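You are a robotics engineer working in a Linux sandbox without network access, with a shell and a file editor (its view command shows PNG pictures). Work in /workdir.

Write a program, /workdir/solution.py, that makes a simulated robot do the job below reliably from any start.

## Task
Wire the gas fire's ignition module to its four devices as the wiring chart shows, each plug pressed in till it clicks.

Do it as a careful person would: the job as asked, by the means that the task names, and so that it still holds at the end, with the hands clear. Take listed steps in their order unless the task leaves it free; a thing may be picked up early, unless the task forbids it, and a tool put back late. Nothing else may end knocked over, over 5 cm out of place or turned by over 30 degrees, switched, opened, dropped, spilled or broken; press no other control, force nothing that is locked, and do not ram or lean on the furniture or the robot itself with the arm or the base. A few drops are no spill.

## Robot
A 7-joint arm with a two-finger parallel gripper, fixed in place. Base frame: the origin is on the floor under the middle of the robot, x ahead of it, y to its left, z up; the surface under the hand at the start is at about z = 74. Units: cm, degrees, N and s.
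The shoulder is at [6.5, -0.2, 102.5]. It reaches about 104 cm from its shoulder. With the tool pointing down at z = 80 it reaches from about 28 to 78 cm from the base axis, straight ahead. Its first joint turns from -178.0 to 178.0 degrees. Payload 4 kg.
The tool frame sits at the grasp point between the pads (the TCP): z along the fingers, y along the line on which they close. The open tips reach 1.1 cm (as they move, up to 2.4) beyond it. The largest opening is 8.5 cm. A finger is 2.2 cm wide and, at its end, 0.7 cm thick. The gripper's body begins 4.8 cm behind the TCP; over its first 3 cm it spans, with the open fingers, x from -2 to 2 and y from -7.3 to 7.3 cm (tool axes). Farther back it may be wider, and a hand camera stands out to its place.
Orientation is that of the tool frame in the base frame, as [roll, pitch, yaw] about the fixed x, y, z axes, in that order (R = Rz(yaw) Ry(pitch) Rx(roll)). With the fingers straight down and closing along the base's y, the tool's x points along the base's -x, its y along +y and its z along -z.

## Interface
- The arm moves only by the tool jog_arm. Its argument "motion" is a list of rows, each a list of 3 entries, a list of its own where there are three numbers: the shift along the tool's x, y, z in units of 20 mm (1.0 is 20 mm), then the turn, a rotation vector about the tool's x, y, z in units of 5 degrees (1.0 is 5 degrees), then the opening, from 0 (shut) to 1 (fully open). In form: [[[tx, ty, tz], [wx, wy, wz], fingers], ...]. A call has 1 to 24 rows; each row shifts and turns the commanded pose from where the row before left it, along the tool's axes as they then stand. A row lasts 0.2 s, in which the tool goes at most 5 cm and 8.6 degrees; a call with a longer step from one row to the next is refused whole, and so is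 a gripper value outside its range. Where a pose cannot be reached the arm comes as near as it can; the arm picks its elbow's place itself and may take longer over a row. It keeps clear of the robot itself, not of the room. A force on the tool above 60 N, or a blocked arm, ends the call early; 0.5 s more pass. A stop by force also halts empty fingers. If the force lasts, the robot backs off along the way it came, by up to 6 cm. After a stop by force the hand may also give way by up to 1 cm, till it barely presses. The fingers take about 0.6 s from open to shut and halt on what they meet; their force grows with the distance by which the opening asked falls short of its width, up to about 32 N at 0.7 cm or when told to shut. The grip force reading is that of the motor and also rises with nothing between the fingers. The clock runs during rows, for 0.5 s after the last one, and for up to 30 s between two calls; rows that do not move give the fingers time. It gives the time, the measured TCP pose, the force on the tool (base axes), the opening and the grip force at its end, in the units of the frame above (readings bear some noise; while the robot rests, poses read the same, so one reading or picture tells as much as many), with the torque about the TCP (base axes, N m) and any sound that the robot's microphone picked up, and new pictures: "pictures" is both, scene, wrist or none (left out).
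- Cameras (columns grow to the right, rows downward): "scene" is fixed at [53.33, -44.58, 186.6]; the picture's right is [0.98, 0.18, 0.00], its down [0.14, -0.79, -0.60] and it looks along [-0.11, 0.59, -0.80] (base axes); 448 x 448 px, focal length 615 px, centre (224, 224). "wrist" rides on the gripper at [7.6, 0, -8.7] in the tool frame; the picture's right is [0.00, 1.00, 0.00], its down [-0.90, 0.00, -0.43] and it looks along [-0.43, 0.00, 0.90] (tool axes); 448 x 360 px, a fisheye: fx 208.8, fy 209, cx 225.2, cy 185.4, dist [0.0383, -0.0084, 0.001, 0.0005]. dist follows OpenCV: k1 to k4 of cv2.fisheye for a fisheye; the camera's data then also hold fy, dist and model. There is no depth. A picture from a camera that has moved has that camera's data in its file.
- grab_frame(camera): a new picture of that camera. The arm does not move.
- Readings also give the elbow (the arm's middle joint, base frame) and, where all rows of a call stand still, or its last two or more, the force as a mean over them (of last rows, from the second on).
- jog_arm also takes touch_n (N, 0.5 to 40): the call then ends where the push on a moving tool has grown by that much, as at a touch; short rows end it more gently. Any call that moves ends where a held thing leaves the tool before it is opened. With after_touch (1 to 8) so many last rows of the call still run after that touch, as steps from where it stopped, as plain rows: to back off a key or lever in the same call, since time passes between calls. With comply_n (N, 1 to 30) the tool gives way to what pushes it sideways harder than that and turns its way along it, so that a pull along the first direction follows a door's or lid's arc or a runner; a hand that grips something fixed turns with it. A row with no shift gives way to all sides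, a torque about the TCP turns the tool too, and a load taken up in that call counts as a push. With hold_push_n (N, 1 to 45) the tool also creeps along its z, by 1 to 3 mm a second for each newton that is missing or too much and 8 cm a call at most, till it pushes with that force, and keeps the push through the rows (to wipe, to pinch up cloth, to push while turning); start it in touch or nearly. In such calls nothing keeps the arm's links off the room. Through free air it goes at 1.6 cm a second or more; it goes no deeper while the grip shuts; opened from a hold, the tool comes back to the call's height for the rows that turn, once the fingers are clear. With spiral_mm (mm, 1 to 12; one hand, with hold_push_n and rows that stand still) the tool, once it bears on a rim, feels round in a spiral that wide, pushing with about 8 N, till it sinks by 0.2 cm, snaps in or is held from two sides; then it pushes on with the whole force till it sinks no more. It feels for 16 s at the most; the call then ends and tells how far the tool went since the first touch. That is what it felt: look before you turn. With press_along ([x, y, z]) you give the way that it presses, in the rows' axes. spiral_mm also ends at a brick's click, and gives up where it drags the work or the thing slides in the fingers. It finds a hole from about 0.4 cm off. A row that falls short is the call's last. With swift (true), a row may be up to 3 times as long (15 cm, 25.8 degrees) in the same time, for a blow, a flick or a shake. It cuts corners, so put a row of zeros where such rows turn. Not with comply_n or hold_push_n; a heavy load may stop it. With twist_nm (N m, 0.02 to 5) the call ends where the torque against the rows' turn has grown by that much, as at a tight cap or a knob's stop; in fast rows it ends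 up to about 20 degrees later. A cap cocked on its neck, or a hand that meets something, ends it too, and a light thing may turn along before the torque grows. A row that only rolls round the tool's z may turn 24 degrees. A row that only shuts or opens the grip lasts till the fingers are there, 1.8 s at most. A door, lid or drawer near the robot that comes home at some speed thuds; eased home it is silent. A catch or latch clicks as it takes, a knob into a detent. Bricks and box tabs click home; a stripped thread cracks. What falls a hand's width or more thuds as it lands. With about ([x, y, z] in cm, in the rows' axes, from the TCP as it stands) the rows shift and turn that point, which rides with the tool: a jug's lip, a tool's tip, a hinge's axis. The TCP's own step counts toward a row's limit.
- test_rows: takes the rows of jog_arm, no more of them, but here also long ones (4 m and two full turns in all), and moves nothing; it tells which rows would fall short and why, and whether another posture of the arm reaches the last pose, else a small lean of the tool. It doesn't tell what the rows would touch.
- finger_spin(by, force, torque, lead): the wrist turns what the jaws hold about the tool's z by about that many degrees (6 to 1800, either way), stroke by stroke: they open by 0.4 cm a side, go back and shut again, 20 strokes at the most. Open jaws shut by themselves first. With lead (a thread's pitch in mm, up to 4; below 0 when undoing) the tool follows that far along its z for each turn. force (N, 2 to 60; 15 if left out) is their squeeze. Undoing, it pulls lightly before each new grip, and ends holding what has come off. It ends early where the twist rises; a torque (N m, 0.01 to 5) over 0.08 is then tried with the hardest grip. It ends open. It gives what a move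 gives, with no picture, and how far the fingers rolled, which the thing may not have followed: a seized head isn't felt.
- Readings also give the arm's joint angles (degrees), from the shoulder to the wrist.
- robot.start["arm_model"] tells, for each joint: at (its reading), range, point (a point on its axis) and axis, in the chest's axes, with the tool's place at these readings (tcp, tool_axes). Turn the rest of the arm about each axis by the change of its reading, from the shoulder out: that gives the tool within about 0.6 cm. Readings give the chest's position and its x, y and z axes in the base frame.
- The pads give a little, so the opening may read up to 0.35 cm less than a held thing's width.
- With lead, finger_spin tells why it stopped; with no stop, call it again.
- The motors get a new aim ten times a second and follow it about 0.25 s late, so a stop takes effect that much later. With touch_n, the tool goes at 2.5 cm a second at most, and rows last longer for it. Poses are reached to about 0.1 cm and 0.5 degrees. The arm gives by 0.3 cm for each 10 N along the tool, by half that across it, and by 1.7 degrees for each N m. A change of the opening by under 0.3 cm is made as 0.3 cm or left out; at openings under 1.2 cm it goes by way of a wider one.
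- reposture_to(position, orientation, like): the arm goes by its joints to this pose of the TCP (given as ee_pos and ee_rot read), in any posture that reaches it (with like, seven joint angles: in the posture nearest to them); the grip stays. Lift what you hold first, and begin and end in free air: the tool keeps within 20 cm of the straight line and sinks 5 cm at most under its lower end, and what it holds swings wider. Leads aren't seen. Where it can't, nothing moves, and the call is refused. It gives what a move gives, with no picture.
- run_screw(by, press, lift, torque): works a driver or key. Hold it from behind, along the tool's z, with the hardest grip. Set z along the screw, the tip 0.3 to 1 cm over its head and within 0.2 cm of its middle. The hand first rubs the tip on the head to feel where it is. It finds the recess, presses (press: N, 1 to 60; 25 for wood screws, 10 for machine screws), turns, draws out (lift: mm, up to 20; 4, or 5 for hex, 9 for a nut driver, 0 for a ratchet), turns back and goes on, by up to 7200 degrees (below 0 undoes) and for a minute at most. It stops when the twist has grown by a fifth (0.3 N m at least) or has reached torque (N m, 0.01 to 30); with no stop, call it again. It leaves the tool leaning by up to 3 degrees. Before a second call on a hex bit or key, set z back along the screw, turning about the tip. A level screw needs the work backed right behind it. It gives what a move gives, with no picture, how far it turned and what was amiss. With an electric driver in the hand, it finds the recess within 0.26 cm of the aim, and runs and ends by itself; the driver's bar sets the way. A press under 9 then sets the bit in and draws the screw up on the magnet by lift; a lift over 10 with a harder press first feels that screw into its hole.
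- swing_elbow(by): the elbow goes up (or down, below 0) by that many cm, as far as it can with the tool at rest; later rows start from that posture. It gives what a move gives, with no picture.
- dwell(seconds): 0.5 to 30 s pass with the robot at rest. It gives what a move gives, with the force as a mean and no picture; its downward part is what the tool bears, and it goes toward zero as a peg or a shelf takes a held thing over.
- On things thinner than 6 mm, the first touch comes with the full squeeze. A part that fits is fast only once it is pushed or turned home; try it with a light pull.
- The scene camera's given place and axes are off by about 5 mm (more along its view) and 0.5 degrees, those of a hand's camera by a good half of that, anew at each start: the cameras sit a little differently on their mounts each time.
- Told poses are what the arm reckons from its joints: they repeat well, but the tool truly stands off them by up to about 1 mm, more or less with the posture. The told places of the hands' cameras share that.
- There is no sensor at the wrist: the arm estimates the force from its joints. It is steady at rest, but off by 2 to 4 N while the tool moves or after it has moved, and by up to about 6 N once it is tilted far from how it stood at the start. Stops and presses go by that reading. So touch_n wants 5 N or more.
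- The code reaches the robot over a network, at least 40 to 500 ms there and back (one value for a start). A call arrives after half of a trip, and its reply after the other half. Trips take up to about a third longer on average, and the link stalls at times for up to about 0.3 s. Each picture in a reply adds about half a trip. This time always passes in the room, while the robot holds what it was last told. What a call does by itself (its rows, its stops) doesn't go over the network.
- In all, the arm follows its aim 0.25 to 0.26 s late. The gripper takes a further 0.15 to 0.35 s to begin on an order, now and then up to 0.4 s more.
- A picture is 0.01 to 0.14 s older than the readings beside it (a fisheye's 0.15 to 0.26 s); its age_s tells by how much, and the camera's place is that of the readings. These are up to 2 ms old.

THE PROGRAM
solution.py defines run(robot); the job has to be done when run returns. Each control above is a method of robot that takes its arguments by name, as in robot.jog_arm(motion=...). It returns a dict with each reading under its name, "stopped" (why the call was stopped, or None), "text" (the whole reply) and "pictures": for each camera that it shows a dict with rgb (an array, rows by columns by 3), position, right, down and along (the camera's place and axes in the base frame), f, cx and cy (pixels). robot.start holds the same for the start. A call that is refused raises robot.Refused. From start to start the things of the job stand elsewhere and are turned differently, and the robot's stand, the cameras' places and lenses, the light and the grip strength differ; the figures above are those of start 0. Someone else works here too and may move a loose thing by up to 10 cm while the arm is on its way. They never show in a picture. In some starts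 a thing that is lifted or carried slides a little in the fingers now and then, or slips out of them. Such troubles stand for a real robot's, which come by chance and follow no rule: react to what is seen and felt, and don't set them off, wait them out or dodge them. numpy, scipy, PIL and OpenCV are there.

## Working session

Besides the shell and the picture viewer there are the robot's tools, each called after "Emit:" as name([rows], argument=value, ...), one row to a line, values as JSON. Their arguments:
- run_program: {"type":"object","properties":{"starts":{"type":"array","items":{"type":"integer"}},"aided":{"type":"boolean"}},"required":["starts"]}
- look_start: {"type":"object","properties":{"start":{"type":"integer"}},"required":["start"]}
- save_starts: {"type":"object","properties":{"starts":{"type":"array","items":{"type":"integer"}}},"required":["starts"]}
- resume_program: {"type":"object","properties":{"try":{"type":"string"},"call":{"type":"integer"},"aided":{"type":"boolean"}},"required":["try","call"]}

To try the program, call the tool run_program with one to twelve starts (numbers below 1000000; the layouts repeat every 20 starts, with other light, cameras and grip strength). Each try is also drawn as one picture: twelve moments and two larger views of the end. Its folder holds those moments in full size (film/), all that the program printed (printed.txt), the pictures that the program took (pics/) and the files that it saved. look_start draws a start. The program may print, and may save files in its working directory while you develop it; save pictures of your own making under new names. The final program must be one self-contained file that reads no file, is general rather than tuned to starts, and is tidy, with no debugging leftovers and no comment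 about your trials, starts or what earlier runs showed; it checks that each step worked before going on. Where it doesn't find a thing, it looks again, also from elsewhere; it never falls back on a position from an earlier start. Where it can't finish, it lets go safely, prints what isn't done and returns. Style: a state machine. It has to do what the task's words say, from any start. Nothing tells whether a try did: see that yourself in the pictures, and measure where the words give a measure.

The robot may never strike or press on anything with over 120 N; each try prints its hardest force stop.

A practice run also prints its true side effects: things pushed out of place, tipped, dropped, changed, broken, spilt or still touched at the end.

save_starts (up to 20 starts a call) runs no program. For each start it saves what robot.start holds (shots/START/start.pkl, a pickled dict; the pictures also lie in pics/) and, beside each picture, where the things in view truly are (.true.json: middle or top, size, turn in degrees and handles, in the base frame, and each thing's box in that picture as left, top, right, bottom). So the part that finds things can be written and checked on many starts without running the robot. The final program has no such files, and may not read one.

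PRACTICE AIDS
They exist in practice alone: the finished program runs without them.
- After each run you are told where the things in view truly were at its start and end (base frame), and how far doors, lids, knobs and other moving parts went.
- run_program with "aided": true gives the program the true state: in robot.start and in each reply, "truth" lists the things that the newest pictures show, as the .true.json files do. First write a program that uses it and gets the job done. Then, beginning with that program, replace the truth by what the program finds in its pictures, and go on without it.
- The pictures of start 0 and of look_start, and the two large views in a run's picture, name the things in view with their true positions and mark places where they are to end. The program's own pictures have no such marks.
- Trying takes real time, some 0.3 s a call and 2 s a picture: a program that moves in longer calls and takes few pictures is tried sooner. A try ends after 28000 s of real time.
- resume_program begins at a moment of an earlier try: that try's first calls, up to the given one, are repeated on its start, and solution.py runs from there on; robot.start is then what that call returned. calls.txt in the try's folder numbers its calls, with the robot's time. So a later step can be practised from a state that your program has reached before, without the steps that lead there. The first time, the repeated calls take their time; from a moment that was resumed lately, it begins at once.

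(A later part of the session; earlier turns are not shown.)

View /workdir/v/a.png

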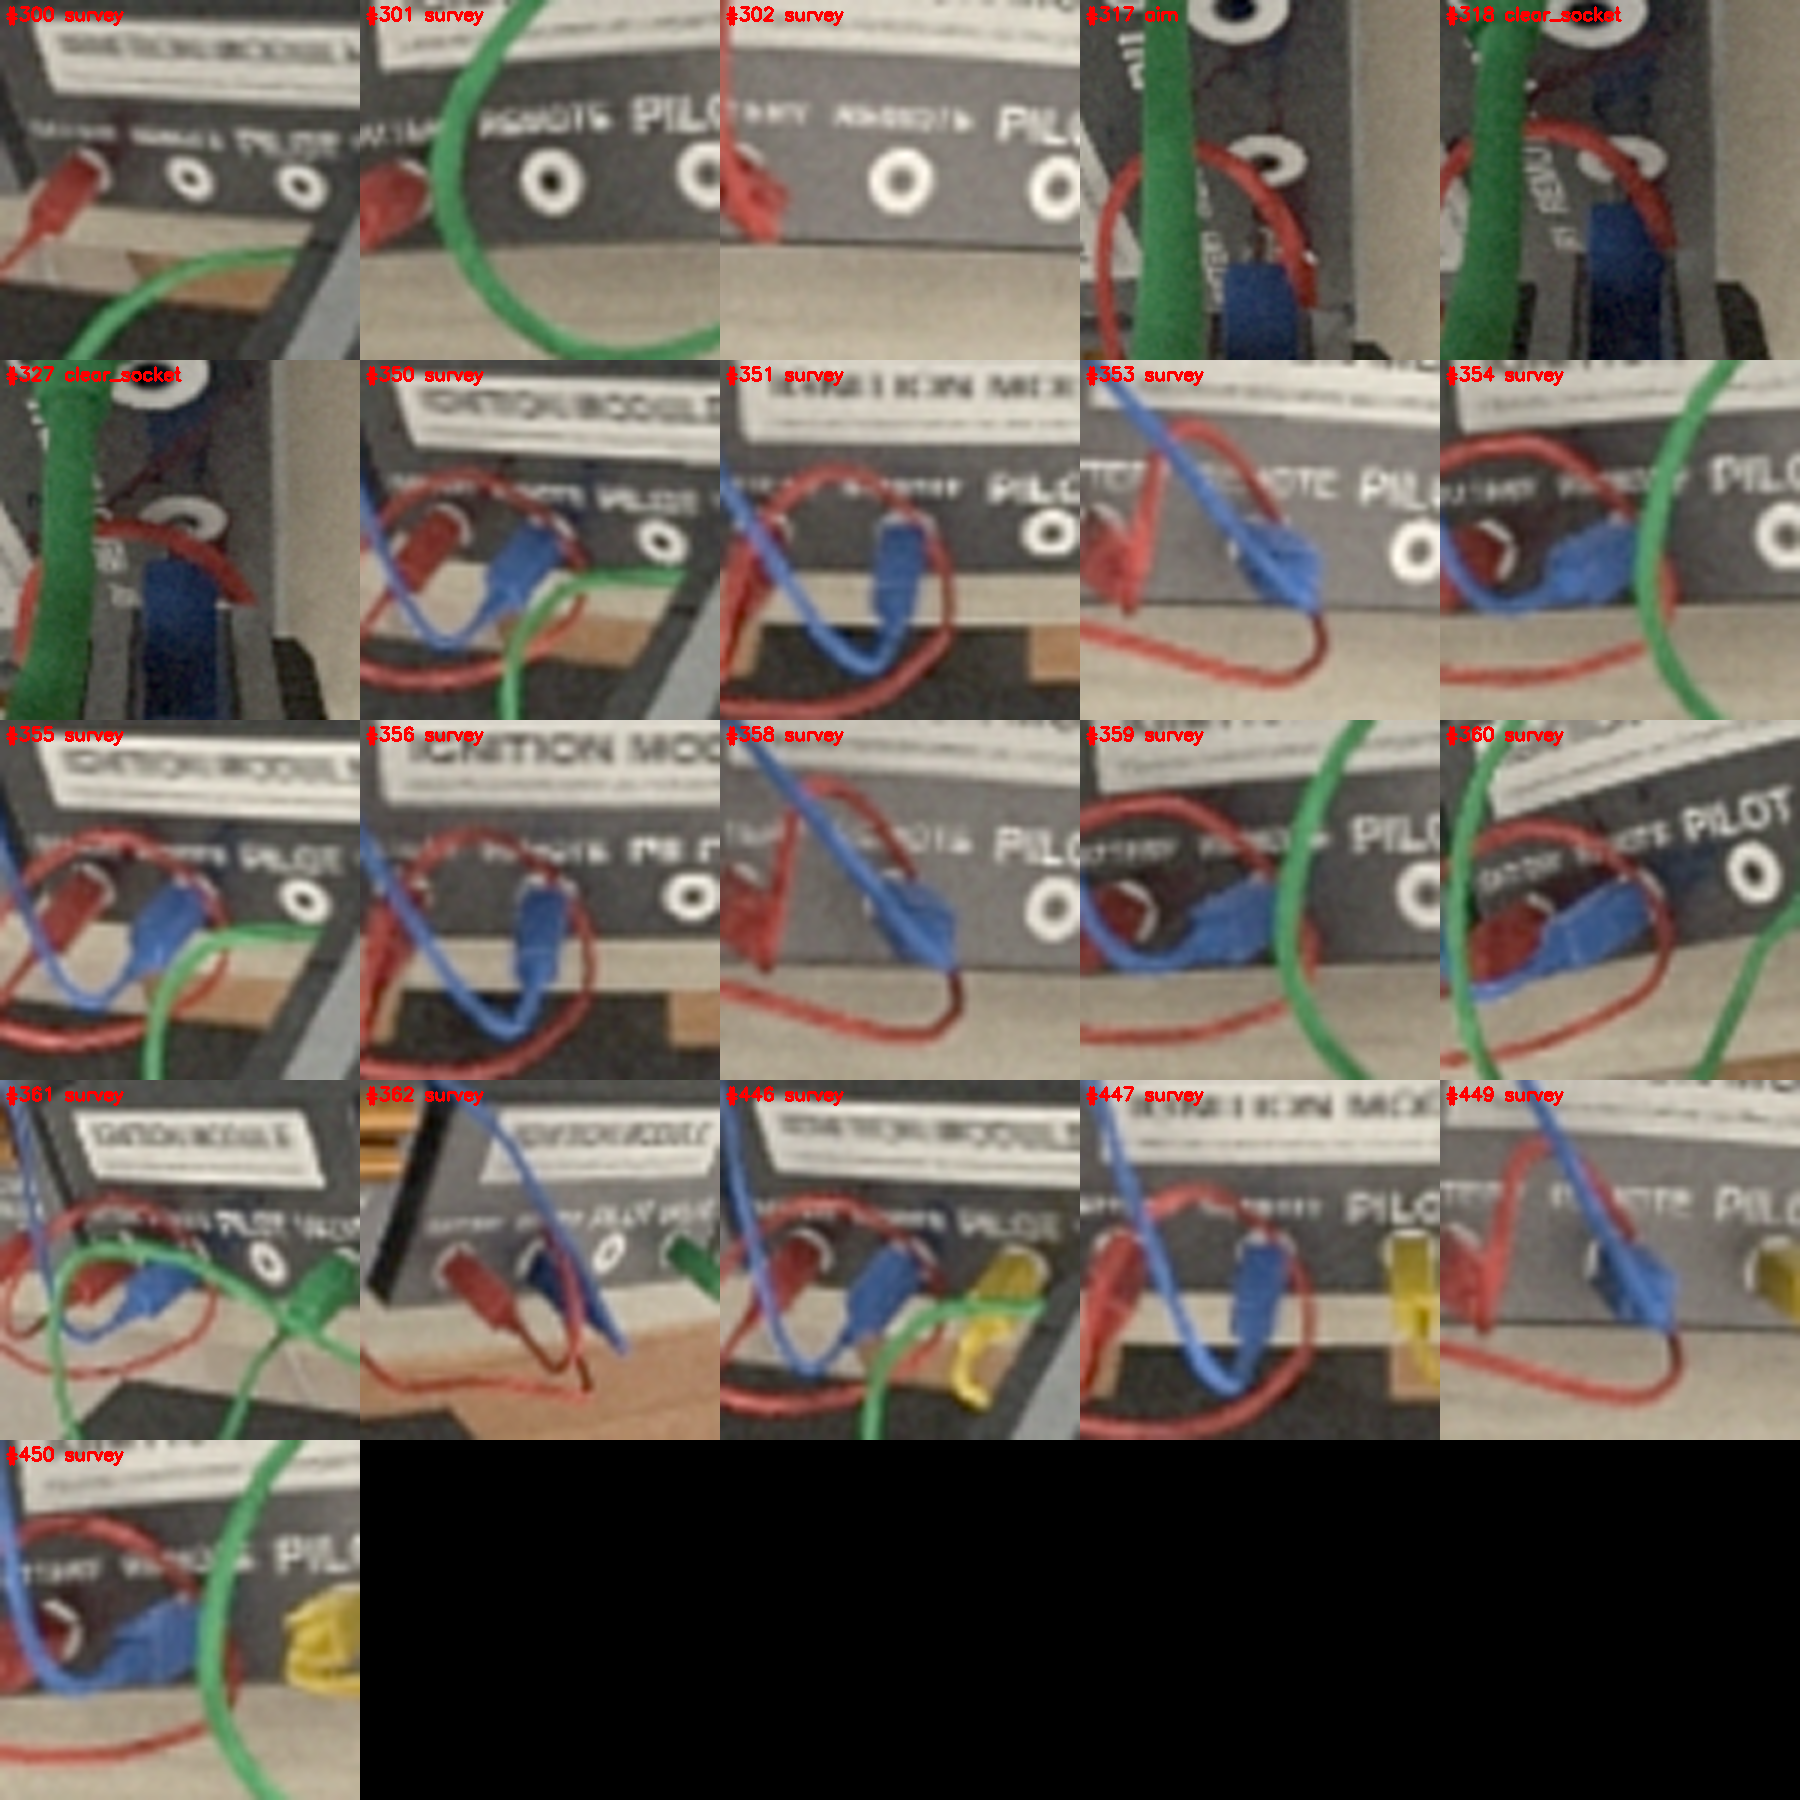

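```bash
cd /workdir && sed -n '/SOCKET 6 try 1/,/SOCKET 5 try 1/p' runs/023_start53/dbg.txt | cut -c1-420; for s in 55 77; do echo; sed -n '/SOCKET 6 try 1/,/SOCKET 5 try 1/p' runs/023_start$s/dbg.txt | cut -c1-150; done
```

```text
  SOCKET 6 try 1 g [ 15.2  -24.93   0.63] az-159 dip0 m0.82 | err [0.07 0.   0.03] ang 1 tilt 90 cost 4.1
    pick tilt 0 open 3.0 cost 1.0 az -159; seat [ 13. -28.] az -120 straight -229 cost 2.5 
    check_grip #24: w 1.31 reserve 1.05 face [ 1.5  -1.31  0.  ] true off [ 0.1  -0.01  0.07] tilt 90 
    carry [([11.0, -28.0, 9.0], -130), ([6.0, -18.0, 9.0], -170), ([0.0, -14.0, 5.0], -170)] room/slack/drag [ 1.44 21.36  0.  ] maxF 3
    aim #29: w 1.28 reserve 1.20 face [ 1.5  -1.54  0.06] true off [-0.02 -0.02  0.2 ] tilt 12 lean -170
press: no click
    press: -0.50/-1 0.08/-1s 0.08/5 0.08/12 0.10/18 0.09/4 -0.17/-1 -0.53/-1 0.11/-0s 0.10/6 0.10/12 0.13/18 0.14/4 -0.28/-2 -0.48/-2 0.15/-1s 0.15/5 0.15/12 0.20/17 0.19/1 -0.37/-1 -0.48/-1 0.17/-1s 0.17/5 0.17/11 0.22/18 0.24/1 -0.32/-2 -0.51/-2 0.24/-2s 0.24/5 0.23/11 0.26/17 0.30/20 0.39/25 0.52/28 0.66/31 0.77/33 1.10/33 1.40/31 1.78/29 2.13/27
      #77 jog_ t=168 p=[68.19  3.14 78.11] F=[ 1.1 -1.1  4.2] w=1.28 J=[ 51  83  62  65  -6  60 -98] stopped in row 3: the force on the tool changed by as much as was asked; the commanded pose now lies on the row's line, as far along as the tool got
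set_down: the plug landed on something
[recover] #77
      #78 jog_ t=169 p=[68.2   3.12 78.1 ] F=[ 0.4 -0.9  3.4] w=1.28 J=[ 51  82  62  65  -7  59 -98] stopped in row 2: the force on the tool changed by as much as was asked; the commanded pose now lies on the row's line, as far along as the tool got
[survey] #79
    t=188 filled [] loops {} h []
  SOCKET 6 try 2 g [ 11.45 -29.74   0.86] az-144 dip-0 m0.94 | err [ 0.02  0.06 -0.04] ang 1 tilt 90 cost 3.6
    pick tilt 0 open 3.0 cost 0.3 az -144; seat [ 10. -34.] az -135 straight -228 cost 3.0 
    check_grip #96: w 1.84 reserve 1.14 face [ 1.5  -1.34 -0.04] true off [-0.13  0.04  0.27] tilt 90 
    check_grip #99: w 1.84 reserve 0.91 face [ 1.5  -1.33 -0.04] true off [-0.12  0.02  0.27] tilt 90 
    check_grip #102: w 1.84 reserve 0.97 face [ 1.5  -1.35 -0.09] true off [-0.16  0.02  0.27] tilt 90 
    check_grip #105: w 1.84 reserve 0.94 face [ 1.5  -1.33 -0.08] true off [-0.18 -0.03  0.27] tilt 90 
    check_grip #108: w 1.84 reserve 0.93 face [ 1.5  -1.33 -0.03] true off [-0.09 -0.02  0.27] tilt 90 
regrip: the plug will not sit well in the jaws
[recover] #108
[survey] #110
      #117 repo [ 4 18  0 98  0 64 42]
    t=263 filled [] loops {} h []
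  SOCKET 6 try 3 g [  9.96 -34.05   0.84] az-135 dip-0 m0.95 | err [ 0.01  0.05 -0.06] ang 1 tilt 90 cost 5.7
    pick tilt 0 open 3.0 cost 0.6 az -135; seat [ 13. -36.] az -105 straight -228 cost 4.4 
    check_grip #128: w 1.79 reserve 1.13 face [ 1.5  -1.36 -0.07] true off [-0.06 -0.02  0.27] tilt 90 
    check_grip #131: w 1.79 reserve 0.98 face [ 1.5  -1.37 -0.05] true off [-0.16 -0.03  0.27] tilt 90 
    check_grip #134: w 1.84 reserve 0.99 face [ 1.5  -1.34 -0.01] true off [-0.12 -0.02  0.27] tilt 90 
    check_grip #137: w 1.84 reserve 0.86 face [ 1.5  -1.33 -0.09] true off [-0.16 -0.01  0.27] tilt 90 
    check_grip #140: w 1.79 reserve 0.99 face [ 1.5  -1.37 -0.08] true off [-0.1  -0.06  0.27] tilt 90 
regrip: the plug will not sit well in the jaws
[recover] #140
[survey] #142
    t=336 filled [] loops {} h []
  SOCKET 6 try 4 g [ 12.87 -36.14   0.91] az-108 dip-0 m0.89 | err [-0.05  0.03  0.01] ang 0 tilt 90 cost 6.5
    pick tilt 0 open 3.0 cost 0.0 az -108; seat [ 11.5 -20. ] az -135 straight -227 cost 5.7 
    check_grip #158: w 0.16 reserve -0.07 face None true off [ 1.8  -0.7  -1.89] tilt 113 
check_grip: the plug is not in the jaws
[recover] #158
[survey] #160
      #167 repo [ 4 18 -1 98  0 65 41]
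    t=393 filled [] loops {} h []
      #169 jog_ t=420 p=[68.8   7.36 76.37] F=[ 0.   1.6 -0.7] w=3.04 J=[ 14  60  18  62 -18  60 -51] stopped in row 7: the force on the tool changed by as much as was asked; the commanded pose now lies on the row's line, as far along as the tool got
  FETCH 6 [ 17.52 -23.39   2.6 ] tilt 0.0 to [array([ 17.52, -23.39,  13.  ]), array([ 17.73, -15.  ,  13.  ]), array([ 14.8 , -15.  ,   4.45])] cost 3.4 w 3.04
[survey] #172
    g [ 10.81 -19.23   0.68] az-68 dip-1 m0.59 | err [0.04 0.04 0.08] ang 179 tilt 90
    t=453 filled [] loops {} h []
  SOCKET 5 try 1 g [ 10.76 -19.2    0.63] az-67 dip0 m0.60 | err [-0.01  0.02  0.03] ang 179 tilt 90 cost 8.5

  SOCKET 6 try 1 g [ 25.37 -21.23   0.63] az175 dip-0 m0.95 | err [ 0.07 -0.12  0.03] ang 0 tilt 90 cost 3.4
    pick tilt 0 open 3.0 cost 0.0 az -185; seat [ 23.5 -22. ] az -105 straight -173 cost 2.5 
    check_grip #26: w 1.28 reserve 0.45 face [ 1.5  -1.28  0.09] true off [ 0.05 -0.02  0.07] tilt 90 
    FLATTEN 0.70 2.37/2 3.08/1 3.23/2 3.20/6 3.17/11 3.15/16 3.16/19 3.14/23 3.11/28 3.04/32 3.13/2
regrip: the plug will not lie flat
[recover] #37
[survey] #38
    t=110 filled [] loops {} h []
  SOCKET 6 try 2 g [ 23.51 -22.33   0.63] az-161 dip0 m0.93 | err [ 0.11 -0.01  0.03] ang 1 tilt 90 cost 2.3
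    pick tilt 0 open 3.0 cost 0.0 az -161; seat [ 16. -26.] az -120 straight -173 cost 1.6 
    check_grip #55: w 1.32 reserve 0.29 face [ 1.5  -1.27  0.1 ] true off [ 0.08 -0.01  0.07] tilt 90 
      #68 jog_ t=160 p=[ 48.91 -38.73  77.23] F=[-0.4  0.   2.7] w=0.80 J=[   9   78   54   76    3   54 -106] stopped in row 1: the held thing left t
    FLATTEN 0.70 2.53/1 3.16/-1 3.24/2 3.20/7 3.17/12 3.16/16 3.14/21 3.16/26 3.15/31 3.09/37 3.23/3
regrip: the plug will not lie flat
[recover] #68
[survey] #69
    t=179 filled [] loops {} h []
  SOCKET 6 try 3 g [ 15.9  -25.8    0.63] az-155 dip0 m0.90 | err [ 0.1  -0.08  0.03] ang 0 tilt 90 cost 2.8
    pick tilt 0 open 3.0 cost 1.0 az -155; seat [ 14.5 -32. ] az -120 straight -173 cost 1.2 
    check_grip #86: w 1.32 reserve 0.70 face [ 1.5  -1.31  0.08] true off [ 0.1  -0.02  0.07] tilt 90 
    carry [([12.0, -30.0, 4.0], -124), ([7.0, -14.0, 9.0], -138), ([0.0, -14.0, 5.0], -138)] room/slack/drag [ 1.08 35.    0.  ] maxF 3
    aim #91: w 1.28 reserve 0.70 face [ 1.5  -1.32  0.02] true off [ 0.08 -0.01  0.  ] tilt 1 lean -138
    press: -0.49/2 0.34/2s 0.35/7 0.52/11 0.80/11! 0.89/14 0.88/20 0.88/27
[survey] #103
    t=267 filled [6] loops {'g': '9/-0..25'} h []
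  SOCKET 5 try 1 g [26.63 -9.33  0.63] az35 dip-0 m0.87 | err [ 0.04 -0.01  0.03] ang 10 tilt 90 cost 3.2

  SOCKET 6 try 1 g [ 15.62 -28.07   0.63] az-178 dip0 m0.91 | err [ 0.07 -0.04  0.03] ang 0 tilt 90 cost 2.7
    pick tilt 0 open 3.0 cost 0.0 az -178; seat [ 16. -26.] az -120 straight -193 cost 2.1 
    check_grip #25: w 1.33 reserve 0.50 face [ 1.5  -1.27  0.02] true off [0.04 0.06 0.07] tilt 90 
      #32 jog_ t=83 p=[ 48.74 -28.7   77.2 ] F=[ 0.13 -0.23 12.78] w=0.72 J=[  12   70   33   81   24   61 -128] stopped in row 3: the held thing left
    FLATTEN 0.70 2.48/1 3.17/1 3.24/2 3.23/9 3.20/13 3.03/7 2.94/10 2.81/14 2.73/18 2.68/22 2.23/18 2.31/5 2.31/5
    check_grip #40: w 0.86 reserve 2.78 face [ 1.52 -1.79 -0.16] true off [-0.42 -0.09  0.57] tilt 108 
    FLATTEN 0.70 2.38/-0 2.88/1 3.14/0 3.37/2 3.37/9 3.36/14 3.35/19 3.33/25 3.32/31 2.21/15 2.23/1 2.23/0
    check_grip #52: w 1.30 reserve -0.15 face [ 1.51 -1.27  0.02] true off [0.04 0.05 0.07] tilt 89 
      #64 jog_ t=130 p=[ 48.74 -29.41  76.22] F=[ 3.57  2.77 21.29] w=1.15 J=[  12   71   34   80   23   60 -128] stopped in row 3: the held thing lef
    FLATTEN 0.70 2.23/-0 3.17/-0 3.15/0 3.08/3 2.98/9 2.90/13 2.88/17 2.78/21 2.73/26 2.22/21 2.24/1 2.24/0
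    check_grip #66: w 0.50 reserve 2.86 face [ 1.51 -1.38 -0.3 ] true off [ 0.02 -0.21  0.07] tilt 93 
    FLATTEN 0.70 2.24/0 3.10/-0 3.17/3 3.17/9 3.16/15 2.86/15 2.64/17 2.44/19 2.46/3 2.45/3
    check_grip #76: w 1.30 reserve -0.60 face [ 1.5  -1.25  0.05] true off [0.02 0.07 0.07] tilt 90 
    FLATTEN 0.70 
regrip: the plug will not sit well in the jaws
[recover] #76
[survey] #78
    t=166 filled [] loops {} h []
  SOCKET 6 try 2 g [ 15.45 -27.11   0.63] az-149 dip0 m0.87 | err [0.   0.02 0.03] ang 1 tilt 90 cost 3.7
    pick tilt 12 open 3.0 cost 0.5 az -149; seat [ 14.5 -34. ] az -120 straight -193 cost 2.5 
    check_grip #95: w 1.33 reserve 0.84 face [ 1.5  -1.3   0.06] true off [ 0.04 -0.    0.07] tilt 90 
    carry [([12.0, -32.0, 9.0], -123), ([6.0, -18.0, 9.0], -134), ([0.0, -14.0, 5.0], -134)] room/slack/drag [ 1.23 19.69  0.  ] maxF 2
    aim #100: w 1.33 reserve 0.84 face [ 1.5  -1.34  0.02] true off [ 0.1  -0.01  0.03] tilt 1 lean -134
    press: -0.41/0 -0.50/1 0.35/1s 0.35/7 0.44/12 0.70/13 0.93/16! 0.93/23
[survey] #112
    g [ 11.84 -14.1    1.01] az-43 dip13 m0.91 | err [-0.09  0.03  0.01] ang 86 tilt 77
    t=253 filled [6] loops {'g': '14/-0..10'} h []
  SOCKET 5 try 1 g [ 11.84 -14.12   0.98] az-42 dip14 m0.91 | err [-0.09  0.02 -0.02] ang 86 tilt 77 cost 3.0
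```

```bash
cd /workdir && wc -l src/*.py && cat build.sh && cat src/a_head.py && cat src/e_job.py
```

```text
  136 src/a_head.py
  444 src/b_vision.py
  139 src/c_arm.py
  377 src/d_plan.py
  416 src/e_job.py
 1512 total
#!/bin/bash
cd /workdir; cat src/*.py > solution.py
if [ "$1" != final ]; then cat dev/debug.py >> solution.py; echo "VERBOSE=${1:-0}" >> solution.py; [ -n "$2" ] && cat $2 >> solution.py; fi
python3 -c "import solution"
"""Wire the gas fire's ignition module to its four devices.

The plugs lie flat and the sockets face up. Each plug is taken from above and set on a
clear spot of the table, where the loosened jaws lean back round it. With that slanted grip
the hand stands the plug upright and presses it into its socket till it clicks.

Units: cm, degrees, N. The board frame has u across the row of sockets, away from the
robot, v along it, to the left, and h up from the table.
"""
from collections import namedtuple

import cv2
import numpy as np
from scipy.optimize import least_squares
from scipy.spatial import cKDTree
from scipy.spatial.transform import Rotation

UP = np.array([0.0, 0.0, 1.0])
TABLE_Z = 74.0

# The board: its sockets from left to right, and its parts as boxes (u, v, h from and to).
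SOCKET_NAMES = ("remote receiver", "battery holder", "module BATTERY", "module REMOTE",
                "module PILOT", "module VALVE", "gas valve", "pilot burner")
SOCKET_V = np.array([22.5, 13.5, 6.3, 2.1, -2.1, -6.3, -13.5, -22.5])
SOCKET_H = 3.5
BOARD_PARTS = np.array([
    [[-2.7, -30.2, 0], [7.6, 30.2, 0.3]],        # base plate
    [[-1.8, 18.0, 0], [5.3, 26.8, SOCKET_H]],    # remote receiver
    [[-1.8, 10.2, 0], [6.5, 16.8, SOCKET_H]],    # battery holder
    [[-1.8, -8.8, 0], [6.2, 8.8, SOCKET_H]],     # ignition module
    [[-1.8, -16.8, 0], [6.5, -10.2, SOCKET_H]],  # gas valve
    [[-1.8, -26.5, 0], [6.2, -18.5, SOCKET_H]],  # pilot burner
    [[3.6, 24.6, 0], [4.8, 25.8, 7.5]],          # aerial
    [[3.4, 10.8, 0], [6.5, 16.2, 4.8]],          # cells
    [[3.3, -15.1, 0], [6.5, -11.9, 5.8]],        # valve knob
    [[6.0, -15.0, 0], [7.8, -12.0, 3.0]],        # gas inlet
    [[3.5, -25.3, 0], [5.6, -19.7, 7.2]],        # pilot jet and electrodes
])
TABLE_EDGE_U = -6.0
CHART_U, CHART_LEAN = 33.0, 0.3

# The chart's rows from the top, as (module socket, device socket), and their leads.
CHART_ROWS = ((2, 1), (3, 0), (4, 7), (5, 6))
COLOURS = ("red", "blue", "yellow", "green")
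# The short runs come first, as the long ones arch over their sockets.
SOCKET_ORDER = (6, 5, 1, 2, 0, 3, 7, 4)

# A plug, along its axis from the middle of its body, and the slack of its lead.
BODY_HALF = np.array([1.45, 0.63, 0.63])
PIN_TIP, FACE_FRONT, SLEEVE_END = 2.5, 1.5, -2.5
FACE_LENGTH = 2.84
TETHER = 22.0
LEAD_LENGTH = 33

# The hand in the tool frame: the pads' ends, and balls (x, y, z, radius) round the rest.
FULL_OPENING = 8.5
PAD_TIP, PAD_HALF = 2.4, 1.1
CAMERA = (7.6, 0.0, -8.7)
HAND = np.array([[x, side * y, z, r] for x, y, z, r in (
    (0, 1.6, -0.5, 1.2), (0, 2.4, -2.5, 1.5), (0, 3.9, -4.6, 1.5), (0, 5.3, -6.5, 1.4),
    (0, 1.6, -5.5, 2.0), (0, 2.5, -8.5, 2.0), (5.8, 3.0, -15.3, 2.3),
    (-4.1, 0, -9.7, 1.8), (8.1, 0, -10.0, 1.9), (5.8, 0, -15.3, 2.3), (0, 0, -12.5, 4.0),
    (0, 0, -17, 3.8), (0, 0, -22, 3.8), (0, 0, -27, 4.5), (0, 0, -31, 5.5))
    for side in ((1, -1) if y else (1,))])
# With the fingertips and a held plug:
LOADED_HAND = np.vstack([HAND, [(0, 1.0, 1.4, 1.1), (0, -1.0, 1.4, 1.1), (0.9, 0, 2.2, 0.9), (2.0, 0, 3.8, 0.5)]])
UPPER_ARM, FOREARM, HAND_LENGTH = 42.1, 31.4, 31.0
GRIP_TILT = 57.0
CAGE = 1.48
TRAVEL_H = 24.0
# Places of the hand for pictures, as (u, v, h, turn, tilt).
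MEASURING_VIEWS = ((2, 10, 15, -75, 10), (2, -2, 15, -80, -10), (0, -14, 14, 0, 0), (3, 12, 14, 0, -15),
                   (2, 2, 15, 80, -10), (2, -12, 15, 75, 10))
# The far row comes first, so that a lead which hangs on the hand slides off over the table.
SURVEY_VIEWS = ((15, 21, TRAVEL_H, 0, 0), (14, 0, TRAVEL_H, 0, 0), (15, -21, TRAVEL_H, 0, 0),
                (-1, -11, TRAVEL_H, 0, 0), (-1, 11, TRAVEL_H, 0, 0))
FURTHER_VIEWS = ((-3, 24, TRAVEL_H, 0, -15), (12, 38, TRAVEL_H, 0, 0), (12, -38, TRAVEL_H, 0, 0),
                 (-3, -24, TRAVEL_H, 0, -15), (-3, 0, TRAVEL_H, 0, -15))
SNAG_N = 12.0
EASY_COST = 12.0
# Where the pin feels for its hole: offsets along the hand's lean and across it.
FEELING_PATTERN = ((0, 0), (0.3, 0), (-0.3, 0), (0, 0.3), (0, -0.3), (0.6, 0), (-0.6, 0))


class Setback(Exception):
    """A step did not go as planned."""


def unit(vector):
    return vector / np.linalg.norm(vector, axis=-1, keepdims=True)


def wrap(angle):
    return (angle + 180.0) % 360.0 - 180.0


def heading(vector):
    return np.degrees(np.arctan2(vector[..., 1], vector[..., 0]))


def level(azimuth):
    a = np.radians(azimuth)
    return np.stack([np.cos(a), np.sin(a), np.zeros_like(a)], -1)


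def tool_axes(azimuth, tilt):
    """Tool axes as columns: the camera's side faces azimuth, the fingers lean that way by tilt."""
    azimuth, tilt = np.broadcast_arrays(np.asarray(azimuth, float), np.asarray(tilt, float))
    ahead, t = level(azimuth), np.radians(tilt)[..., None]
    x = ahead * np.cos(t) + UP * np.sin(t)
    z = ahead * np.sin(t) - UP * np.cos(t)
    return np.stack([x, np.cross(z, x), z], -1)


class Pose(namedtuple("Pose", "p azimuth tilt")):
    """A place of the TCP with the jaws closing level; the fields may hold many poses."""

    @property
    def axes(self):
        return tool_axes(self.azimuth, self.tilt)

    def shifted(self, by):
        return self._replace(p=self.p + by)

    def towards(self, other, share):
        return Pose(*(a + (b - a) * share for a, b in zip(self, other)))

    def point(self, local):
        return self.p + self.axes @ np.asarray(local, float)

    @staticmethod
    def placing(local, at, azimuth, tilt):
        """The pose that brings a point of the tool frame to a place."""
        return Pose(at - tool_axes(azimuth, tilt) @ np.asarray(local, float), azimuth, tilt)




# ---------------------------------------------------------------- the job

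class Job:
    """A state machine: each state is a method that returns the next one."""
    MAX_TRIES, MAX_SETBACKS = 10, 40

    def __init__(self, robot):
        self.robot, self.arm = robot, Arm(robot)
        self.board, self.mount, self.scene = None, np.zeros(6), None
        self.wanted = {socket: colour for colour, row in zip(COLOURS, CHART_ROWS) for socket in row}
        self.filled, self.leans = {}, {}
        self.tries = dict.fromkeys(SOCKET_ORDER, 0)
        self.tried = {socket: [] for socket in SOCKET_ORDER}
        self.lookouts = [45.0, 0.0, -35.0, 70.0, 20.0, -15.0]
        self.route = self.plug = self.pick = self.seat = self.grip = self.face = self.lean = self.drift = None
        self.way_back, self.regrips, self.setbacks, self.tipped, self.look_further = [], 0, 0, 0.0, False

    def run(self):
        state = self.find_board
        while state is not None:
            try:
                state = state()
            except (Setback, self.robot.Refused, ArithmeticError, ValueError) as trouble:
                print(f"{state.__name__}: {trouble}")
                state = self.after_setback(state)
        self.report()

    def after_setback(self, state):
        self.setbacks += 1
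        if state == self.finish:
            return None
        if self.scene is None:
            return self.search_board
        return self.finish if state in (self.recover, self.survey) else self.recover

    def report(self):
        missing = [socket for socket in SOCKET_ORDER if socket not in self.filled]
        for socket in missing:
            print(f"Not done: the {self.wanted[socket]} plug is not in the {SOCKET_NAMES[socket]} socket.")
        if not missing:
            print("All eight plugs have clicked home.")

    # -- helpers

    def view(self):
        return View(self.arm.reply["pictures"]["wrist"], self.mount)

    def over(self, u, v, h, turn=0.0, tilt=0.0):
        """A pose over the table, drawn towards the robot as far as the arm needs it."""
        place = self.board.world([u, v, h])
        while True:
            pose = Pose(place, self.arm.unwound(self.board.azimuth + turn, place), tilt)
            if self.arm.slack(pose) > 10 or np.linalg.norm((place - self.arm.shoulder)[:2]) < 45:
                return pose if self.arm.slack(pose) > 5 else pose._replace(tilt=0.0)
            place = place - level(self.arm.bearing(place))

    def rise(self):
        """Straight up out of the leads, then to the travelling height with the fingers pointing down."""
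        arm = self.arm
        for turn, limit in ((0, SNAG_N), (-50, SNAG_N), (100, SNAG_N), (-50, SNAG_N), (0, 40.0)):
            u, v, h = self.board.local(arm.position)
            if h > TRAVEL_H - 1:
                return
            if turn:
                eased = arm.pose.shifted(-2.0 * UP * (h > 10))
                arm.move(eased, Pose(eased.p, eased.azimuth + turn, eased.tilt / 2), touch_n=SNAG_N)
            clear = arm.pose.shifted(np.clip(TRAVEL_H - 6 - h, 0, 18 if u < 18 else 6) * UP)
            if not (self.filled and arm.move(clear, touch_n=limit)):
                arm.move(clear, self.over(min(u, 22.0), v, TRAVEL_H)._replace(azimuth=clear.azimuth))
        if self.board.local(arm.position)[2] < TRAVEL_H - 3:
            raise Setback("the hand is caught")

    def descend_to(self, pose, picture="none"):
        """From the travelling height straight down to a pose."""
        u, v, _ = self.board.local(pose.p)
        self.arm.go(self.over(min(u, 24.0), v, TRAVEL_H)._replace(azimuth=pose.azimuth),
                    pose.shifted((4.0 if u > 18 else 10.0) * UP), pose, picture=picture)

    def holding(self):
        return self.arm.opening == 0 and 0.9 < self.arm.width < 2.1

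    def loosen(self, opening):
        """Opens the jaws for a new grip on the plug, but not time and again."""
        self.regrips += 1
        if self.regrips > 5:
            raise Setback("the plug will not sit well in the jaws")
        self.arm.grip(opening)

    def depth(self):
        """How far the held plug's pin reaches below the face of its socket."""
        return self.board.socket(self.route.socket)[2] - self.arm.pose.point(self.grip.tip)[2]

    # -- states: getting to know the place

    def find_board(self):
        self.board = find_board(View(self.robot.start["pictures"]["scene"]))
        return self.measure_board if self.board else self.search_board

    def search_board(self):
        arm = self.arm
        if not self.lookouts:
            print("The board with the sockets was not found.")
            return self.finish
        bearing = self.lookouts.pop(0)
        place = arm.shoulder * [1, 1, 0] + 38.0 * level(bearing) + (TABLE_Z + 32.0) * UP
        arm.move(arm.pose.shifted(max(place[2] - arm.position[2], 0) * UP), Pose(place, bearing, 0.0), picture="both")
        pictures = arm.reply["pictures"]
        self.board = find_board(View(pictures["wrist"])) or find_board(View(pictures["scene"]))
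        return self.measure_board if self.board else self.search_board

    def measure_board(self):
        arm = self.arm
        arm.move(self.over(6, 0, TRAVEL_H + 2), picture="wrist")
        self.board = find_board(self.view()) or self.board
        arm.straighten()
        pictures = []
        for place in MEASURING_VIEWS:
            arm.move(self.over(*place), picture="wrist")
            pictures.append(arm.reply["pictures"]["wrist"])
        result = calibrate(pictures, self.board)
        if result is None:
            raise Setback("the sockets are not where they seemed to be")
        self.board, self.mount = result
        return self.survey

    def survey(self):
        arm, self.seat = self.arm, None
        self.rise()
        arm.opening = FULL_OPENING
        side = 1 if self.board.local(arm.position)[1] > 0 else -1
        views = []
        for u, v, *rest in SURVEY_VIEWS + FURTHER_VIEWS * self.look_further:
            arm.move(self.over(u, v * side, *rest), step=4.5, picture="wrist")
            views.append(self.view())
        arm.straighten()
        self.scene = Scene(views, self.board, self.filled, self.leans)
        self.filled = self.scene.filled
        return self.choose

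    def choose(self):
        scene, arm = self.scene, self.arm
        waiting = [k for k in SOCKET_ORDER if k not in self.filled and self.tries[k] < self.MAX_TRIES]
        if not waiting or self.setbacks > self.MAX_SETBACKS:
            return self.finish
        socket = min(waiting, key=lambda k: self.tries[k] // 5)
        colour, tried = self.wanted[socket], self.tried[socket]
        plans = []
        if colour in scene.wired and self.tries[socket] < 2:
            plans = [plan for plan in plan_clearings(scene, arm, socket, colour) if plan.cost < EASY_COST]
        plans = plans or list(plan_routes(scene, arm, socket, colour, tried))
        easy = any(plan.cost < EASY_COST for plan in plans)
        if not easy and not self.look_further:
            self.look_further = True
            return self.survey
        self.tries[socket] += 1
        if not easy or self.tries[socket] % 5 == 0:
            fetches = [fetch._replace(cost=fetch.cost + 10 * (not easy))
                       for fetch in plan_fetches(scene, arm, socket, colour, tried)]
            plans = fetches or plans if easy else fetches + plans
        if not plans:
            self.tries[socket] += 3
            raise Setback(f"no {colour} plug within reach")
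        self.route = min(plans, key=lambda plan: plan.cost)
        self.way_back, self.regrips, self.look_further = [], 0, False
        return self.fetch if isinstance(self.route, Fetch) else self.approach

    # -- states: from the table into the jaws

    def fetch(self):
        arm, (socket, pick, way, _) = self.arm, self.route
        self.tried[socket].append(pick.pose.p)
        arm.opening = pick.opening
        self.descend_to(pick.pose.shifted(2.5 * UP))
        arm.move(pick.pose.shifted(-0.6 * UP), step=0.5, touch_n=6)
        arm.grip(0)
        if arm.width < 0.1:
            raise Setback("the jaws missed the lead")
        arm.go(*way, step=2.5, touch_n=SNAG_N)
        arm.grip(3.0)
        return self.survey

    def approach(self):
        arm, (socket, plug, start, flip, aside, seats, _) = self.arm, self.route
        self.tried[socket].append(start.point(CAMERA))
        arm.opening = 3.6
        self.descend_to(start.shifted(4.5 * UP), picture="wrist")
        plug = fit_plug([self.view(), *open_views(self.scene.views, plug.colour, plug.centre)],
                        plug, shift=(0.4, 0.4, 0.3), turn=(20.0, 8.0, 8.0))
        if plug.match < 0.5:
            raise Setback("the plug is no longer there")
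        self.plug = settled(plug.reversed() if flip else plug, self.board)
        picks = plan_picks(self.scene, arm, self.plug)
        if not picks:
            raise Setback("no way to take the plug")
        pose = picks[0].pose
        pose = pose._replace(azimuth=start.azimuth + wrap(pose.azimuth - start.azimuth))
        self.pick = picks[0]._replace(pose=pose)
        flat = pose.tilt + self.plug.dip
        for self.seat in seats[::4]:
            place, azimuth = self.seat.place, self.seat.azimuth
            lean = [pad_pose(place, azimuth, tilt) for tilt in np.linspace(flat, flat if aside else GRIP_TILT, 3)]
            if arm.can_reach(pose, pose.shifted(4 * UP), lean[0].shifted(3 * UP), *lean, lean[-1].shifted(6 * UP)):
                return self.take
            self.tried[socket].append(place)
        raise Setback("the arm cannot follow the plan")

    def take(self):
        arm, pose = self.arm, self.pick.pose
        arm.opening = self.pick.opening
        arm.go(pose.shifted(2.0 * UP), rest=2, within=0.12)
        if arm.move(pose, step=0.5, touch_n=7) and arm.position[2] > pose.p[2] + 0.45:
            raise Setback("the fingers landed on something")
        arm.grip(0)
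        if not self.holding():
            raise Setback("the jaws missed the plug")
        self.grip = Grip(arm.axes.T @ (self.plug.centre - arm.position) * [1, 0, 1],
                         90.0 - arm.pose.tilt - self.plug.dip)
        return self.set_down

    def set_down(self):
        arm, seat = self.arm, self.seat
        down = self.grip.lying(seat.place, seat.azimuth)
        down = down.shifted(max(self.board.origin[2] + 0.2 - down.point(lowest_corner(down.tilt))[2], 0) * UP)
        source, tethered = self.scene.other_end(self.route.plug)
        # A lead that is dragged along is drawn a little too far, so that it lies slack.
        beyond = (seat.place - source) * [1, 1, 0]
        beyond = 2.0 * unit(beyond) * (not tethered and np.linalg.norm(beyond) > TETHER - 5)
        way = plan_crossing(self.scene, arm, arm.pose, down.shifted(beyond), self.plug.colour)
        arm.go(*way, down.shifted(2.0 * UP + beyond), down.shifted(1.5 * UP), step=2.5, within=0.3,
               **({"touch_n": SNAG_N} if self.filled else {}))
        if not self.holding():
            raise Setback("the plug slipped out")
        if arm.move(down, step=0.5, touch_n=7) and arm.position[2] > down.p[2] + 1.1:
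            raise Setback("the plug landed on something")
        return self.leave if self.route.aside else self.lean_back

    def leave(self):
        self.arm.grip(2.6)
        return self.survey

    def lean_back(self):
        arm, seat = self.arm, self.seat
        self.loosen(CAGE if arm.width < 1.5 else arm.width + 0.3)
        for _ in range(3):
            tilts = np.linspace(arm.pose.tilt, GRIP_TILT, int(abs(GRIP_TILT - arm.pose.tilt) / 7) + 2)
            if not arm.move(*(pad_pose(seat.place, seat.azimuth, tilt) for tilt in tilts)):
                break
        arm.settle(pad_pose(seat.place, seat.azimuth, GRIP_TILT), 0.15)
        arm.grip(0, picture="wrist")
        self.drift, self.tipped = None, 0.0
        return self.check_grip

    def check_grip(self):
        arm, seat = self.arm, self.seat
        flat = Plug(self.plug.colour, seat.place, plug_axes(seat.azimuth, 0.0), 0.0)
        face = top_face(self.view(), flat)
        if face is None:
            raise Setback("the plug is not in the jaws")
        ahead = face[0] - FACE_FRONT
        self.grip = Grip(arm.axes.T @ (flat.along(ahead) - arm.position) * [1, 0, 1], 90.0 - arm.pose.tilt)
        self.face = face[:2] - ahead
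        # With its tail up a plug looks shorter than a flat one, with its nose up longer.
        # A nose that only rose with the leaning jaws drops when they open.
        stretch = face[0] - face[1] - FACE_LENGTH
        if not (abs(stretch) < 0.22 if self.tipped else -0.065 < stretch < 0.125):
            if stretch < 0 or self.drift is not None:
                self.tipped = max(self.tipped, np.clip(0.5 + 1.5 * abs(stretch), 0.7, 1.3 if stretch < 0 else 0.8))
        elif 0.25 < self.grip.reserve < 1.35 and abs(face[2]) < 0.15 and 1.1 < arm.width < 1.5:
            return self.carry
        self.drift = 0.4 * (ahead > 0.4) if self.drift is None else np.clip(ahead, -0.8, 1.0)
        self.seat = seat._replace(place=flat.along(ahead))
        return self.regrip

    def regrip(self):
        arm, seat = self.arm, self.seat
        pose = pad_pose(seat.place + self.drift * level(seat.azimuth), seat.azimuth, GRIP_TILT)
        self.loosen(3.2)
        arm.go(pose.shifted(self.tipped * UP), step=0.8, within=0.15)
        if self.tipped:
            # Held lightly and high, a tipped plug is pressed flat on the table.
            arm.grip(1.1)
            idle = arm.force[2]
            for _ in range(12):
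                arm.move(pose._replace(p=arm.aim[0] - 0.3 * UP), pressing=True, rest=2)
                if arm.position[2] < pose.p[2] + 0.1 or arm.force[2] - idle > 30:
                    break
            arm.move(arm.pose._replace(azimuth=pose.azimuth, tilt=pose.tilt), pressing=True)
            if arm.position[2] > pose.p[2] + 0.5:
                raise Setback("the plug will not lie flat")
        arm.grip(0, picture="wrist")
        return self.check_grip

    # -- states: from the jaws into the socket

    def carry(self):
        arm, socket = self.arm, self.route.socket
        for way in plan_carries(self.scene, arm, self.route, self.grip, self.seat.straight, self.tried[socket])[::10]:
            if arm.can_reach(*way, way[-1].shifted(-3.3 * UP)):
                break
        else:
            raise Setback("the arm cannot bring the plug to its socket")
        self.tried[socket].append(way[2].point(CAMERA))
        self.lean, self.way_back = way[-1].azimuth, way[:1]
        for pose in way[1:]:
            arm.go(*self.way_back[:len(self.way_back) == 1], pose, step=2.5, touch_n=SNAG_N)
            self.way_back.insert(0, pose)
            if not self.holding():
                raise Setback("the plug slipped out")
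        return self.aim

    def aim(self):
        arm = self.arm
        arm.go(self.way_back[0], step=1.0, within=0.1, picture="wrist")
        face = top_face(self.view(), self.grip.plug(self.plug.colour, arm)) if self.holding() else None
        if face is None:
            raise Setback("the plug is not in the jaws")
        front, rear = face[:2] - self.face
        slide = front if abs(front - rear) < 0.25 else min(front, rear, key=abs)
        self.grip = self.grip._replace(centre=self.grip.centre + slide * self.grip.axes[:, 0])
        if not 0.1 < self.grip.reserve < 1.6 or abs(face[2]) > 0.3:
            print("aim: the plug has slid in the jaws")
            return self.bring_back
        return self.clear_socket

    def clear_socket(self):
        arm = self.arm
        low = self.grip.standing(self.board.socket(self.route.socket) + 0.25 * UP, self.lean)
        for reach in (2.0, 3.0):
            arm.go(low, step=0.6, within=0.15, picture="wrist")
            if not lead_at_pin(self.view(), self.grip.plug(self.plug.colour, arm)):
                break
            for u, v in ((reach, 0), (-reach, 0), (0, 0.6 * reach), (0, -0.6 * reach)):
                arm.move(low.shifted([u, v, 0] @ self.board.axes), step=0.6, touch_n=6)
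                arm.move(low, step=0.6)
        return self.press

    def press(self):
        arm = self.arm
        arm.heard = ""
        for ahead, aside in FEELING_PATTERN:
            place = self.board.socket(self.route.socket) + ahead * level(self.lean) + aside * level(self.lean + 90.0)
            hover = self.grip.standing(place + 0.5 * UP, self.lean)
            arm.go(hover._replace(p=np.array([*arm.position[:2], hover.p[2]])), hover, step=0.6, rest=2, within=0.1)
            idle = arm.force[2]
            arm.move(hover.shifted(-1.2 * UP), step=0.3, touch_n=7)
            most, touched = 0.0, self.depth()
            for _ in range(12):
                arm.move(hover._replace(p=arm.aim[0] - 0.3 * UP), pressing=True, rest=2)
                force = arm.force[2] - idle
                if "snap" in arm.heard and force > np.clip(most + 6, 20, 31):
                    break
                if "snap" not in arm.heard:
                    most = force
                    sinking = self.depth() > touched + 0.05
                    if force > (48 if self.depth() > 0.25 else 26 if sinking else 17):
                        break
            if "snap" in arm.heard:
                self.filled[self.route.socket], self.leans[self.route.socket] = self.plug.colour, self.lean
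                return self.let_go
            if self.depth() > 0.25:
                print("press: no click")
                return self.bring_back
        print("press: the pin finds no hole")
        return self.bring_back

    def let_go(self):
        arm, self.way_back = self.arm, []
        arm.move(arm.pose, pressing=True)
        arm.grip(2.2)
        now = arm.pose
        back = [now.shifted(-length * now.axes[:, 2]) for length in (5.0, 8.0, 11.0)]
        back = [pose for pose in back if pose is back[0] or arm.slack(pose) > 6]
        arm.move(*back, step=0.8, touch_n=8)
        return self.survey

    # -- states: when something has gone wrong, and the end

    def bring_back(self):
        arm, way, self.way_back = self.arm, self.way_back, []
        arm.go(arm.pose.shifted(1.0 * UP), *way, step=2.5, touch_n=2 * SNAG_N)
        return self.set_down

    def recover(self):
        arm = self.arm
        if self.seat:
            self.tried[self.route.socket].append(self.seat.place)
        if arm.opening == 0 and arm.width > 0.1:
            if self.way_back:
                self.route = self.route._replace(aside=True)
                return self.bring_back
            now = arm.pose
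            above = now.point(lowest_corner(now.tilt))[2] - self.board.origin[2]
            arm.move(now.shifted(-max(above - 0.5, 0) * UP), step=1.0, touch_n=6)
        self.way_back = []
        return self.leave if arm.opening < 2.2 else self.survey

    def finish(self):
        arm = self.arm
        if arm.opening < 2.2:
            arm.grip(2.6)
        arm.move(arm.pose.shifted(6.0 * UP), touch_n=SNAG_N)
        return None


def settled(plug, board):
    """A plug that is measured as nearly flat on the table lies flat on it."""
    if abs(plug.dip) > 6 or board.local(plug.centre)[2] > BODY_HALF[2] + 0.2:
        return plug
    centre = np.array([*plug.centre[:2], board.origin[2] + BODY_HALF[2]])
    return plug._replace(centre=centre, axes=plug_axes(heading(plug.direction), 0.0))


def run(robot):
    Job(robot).run()
```

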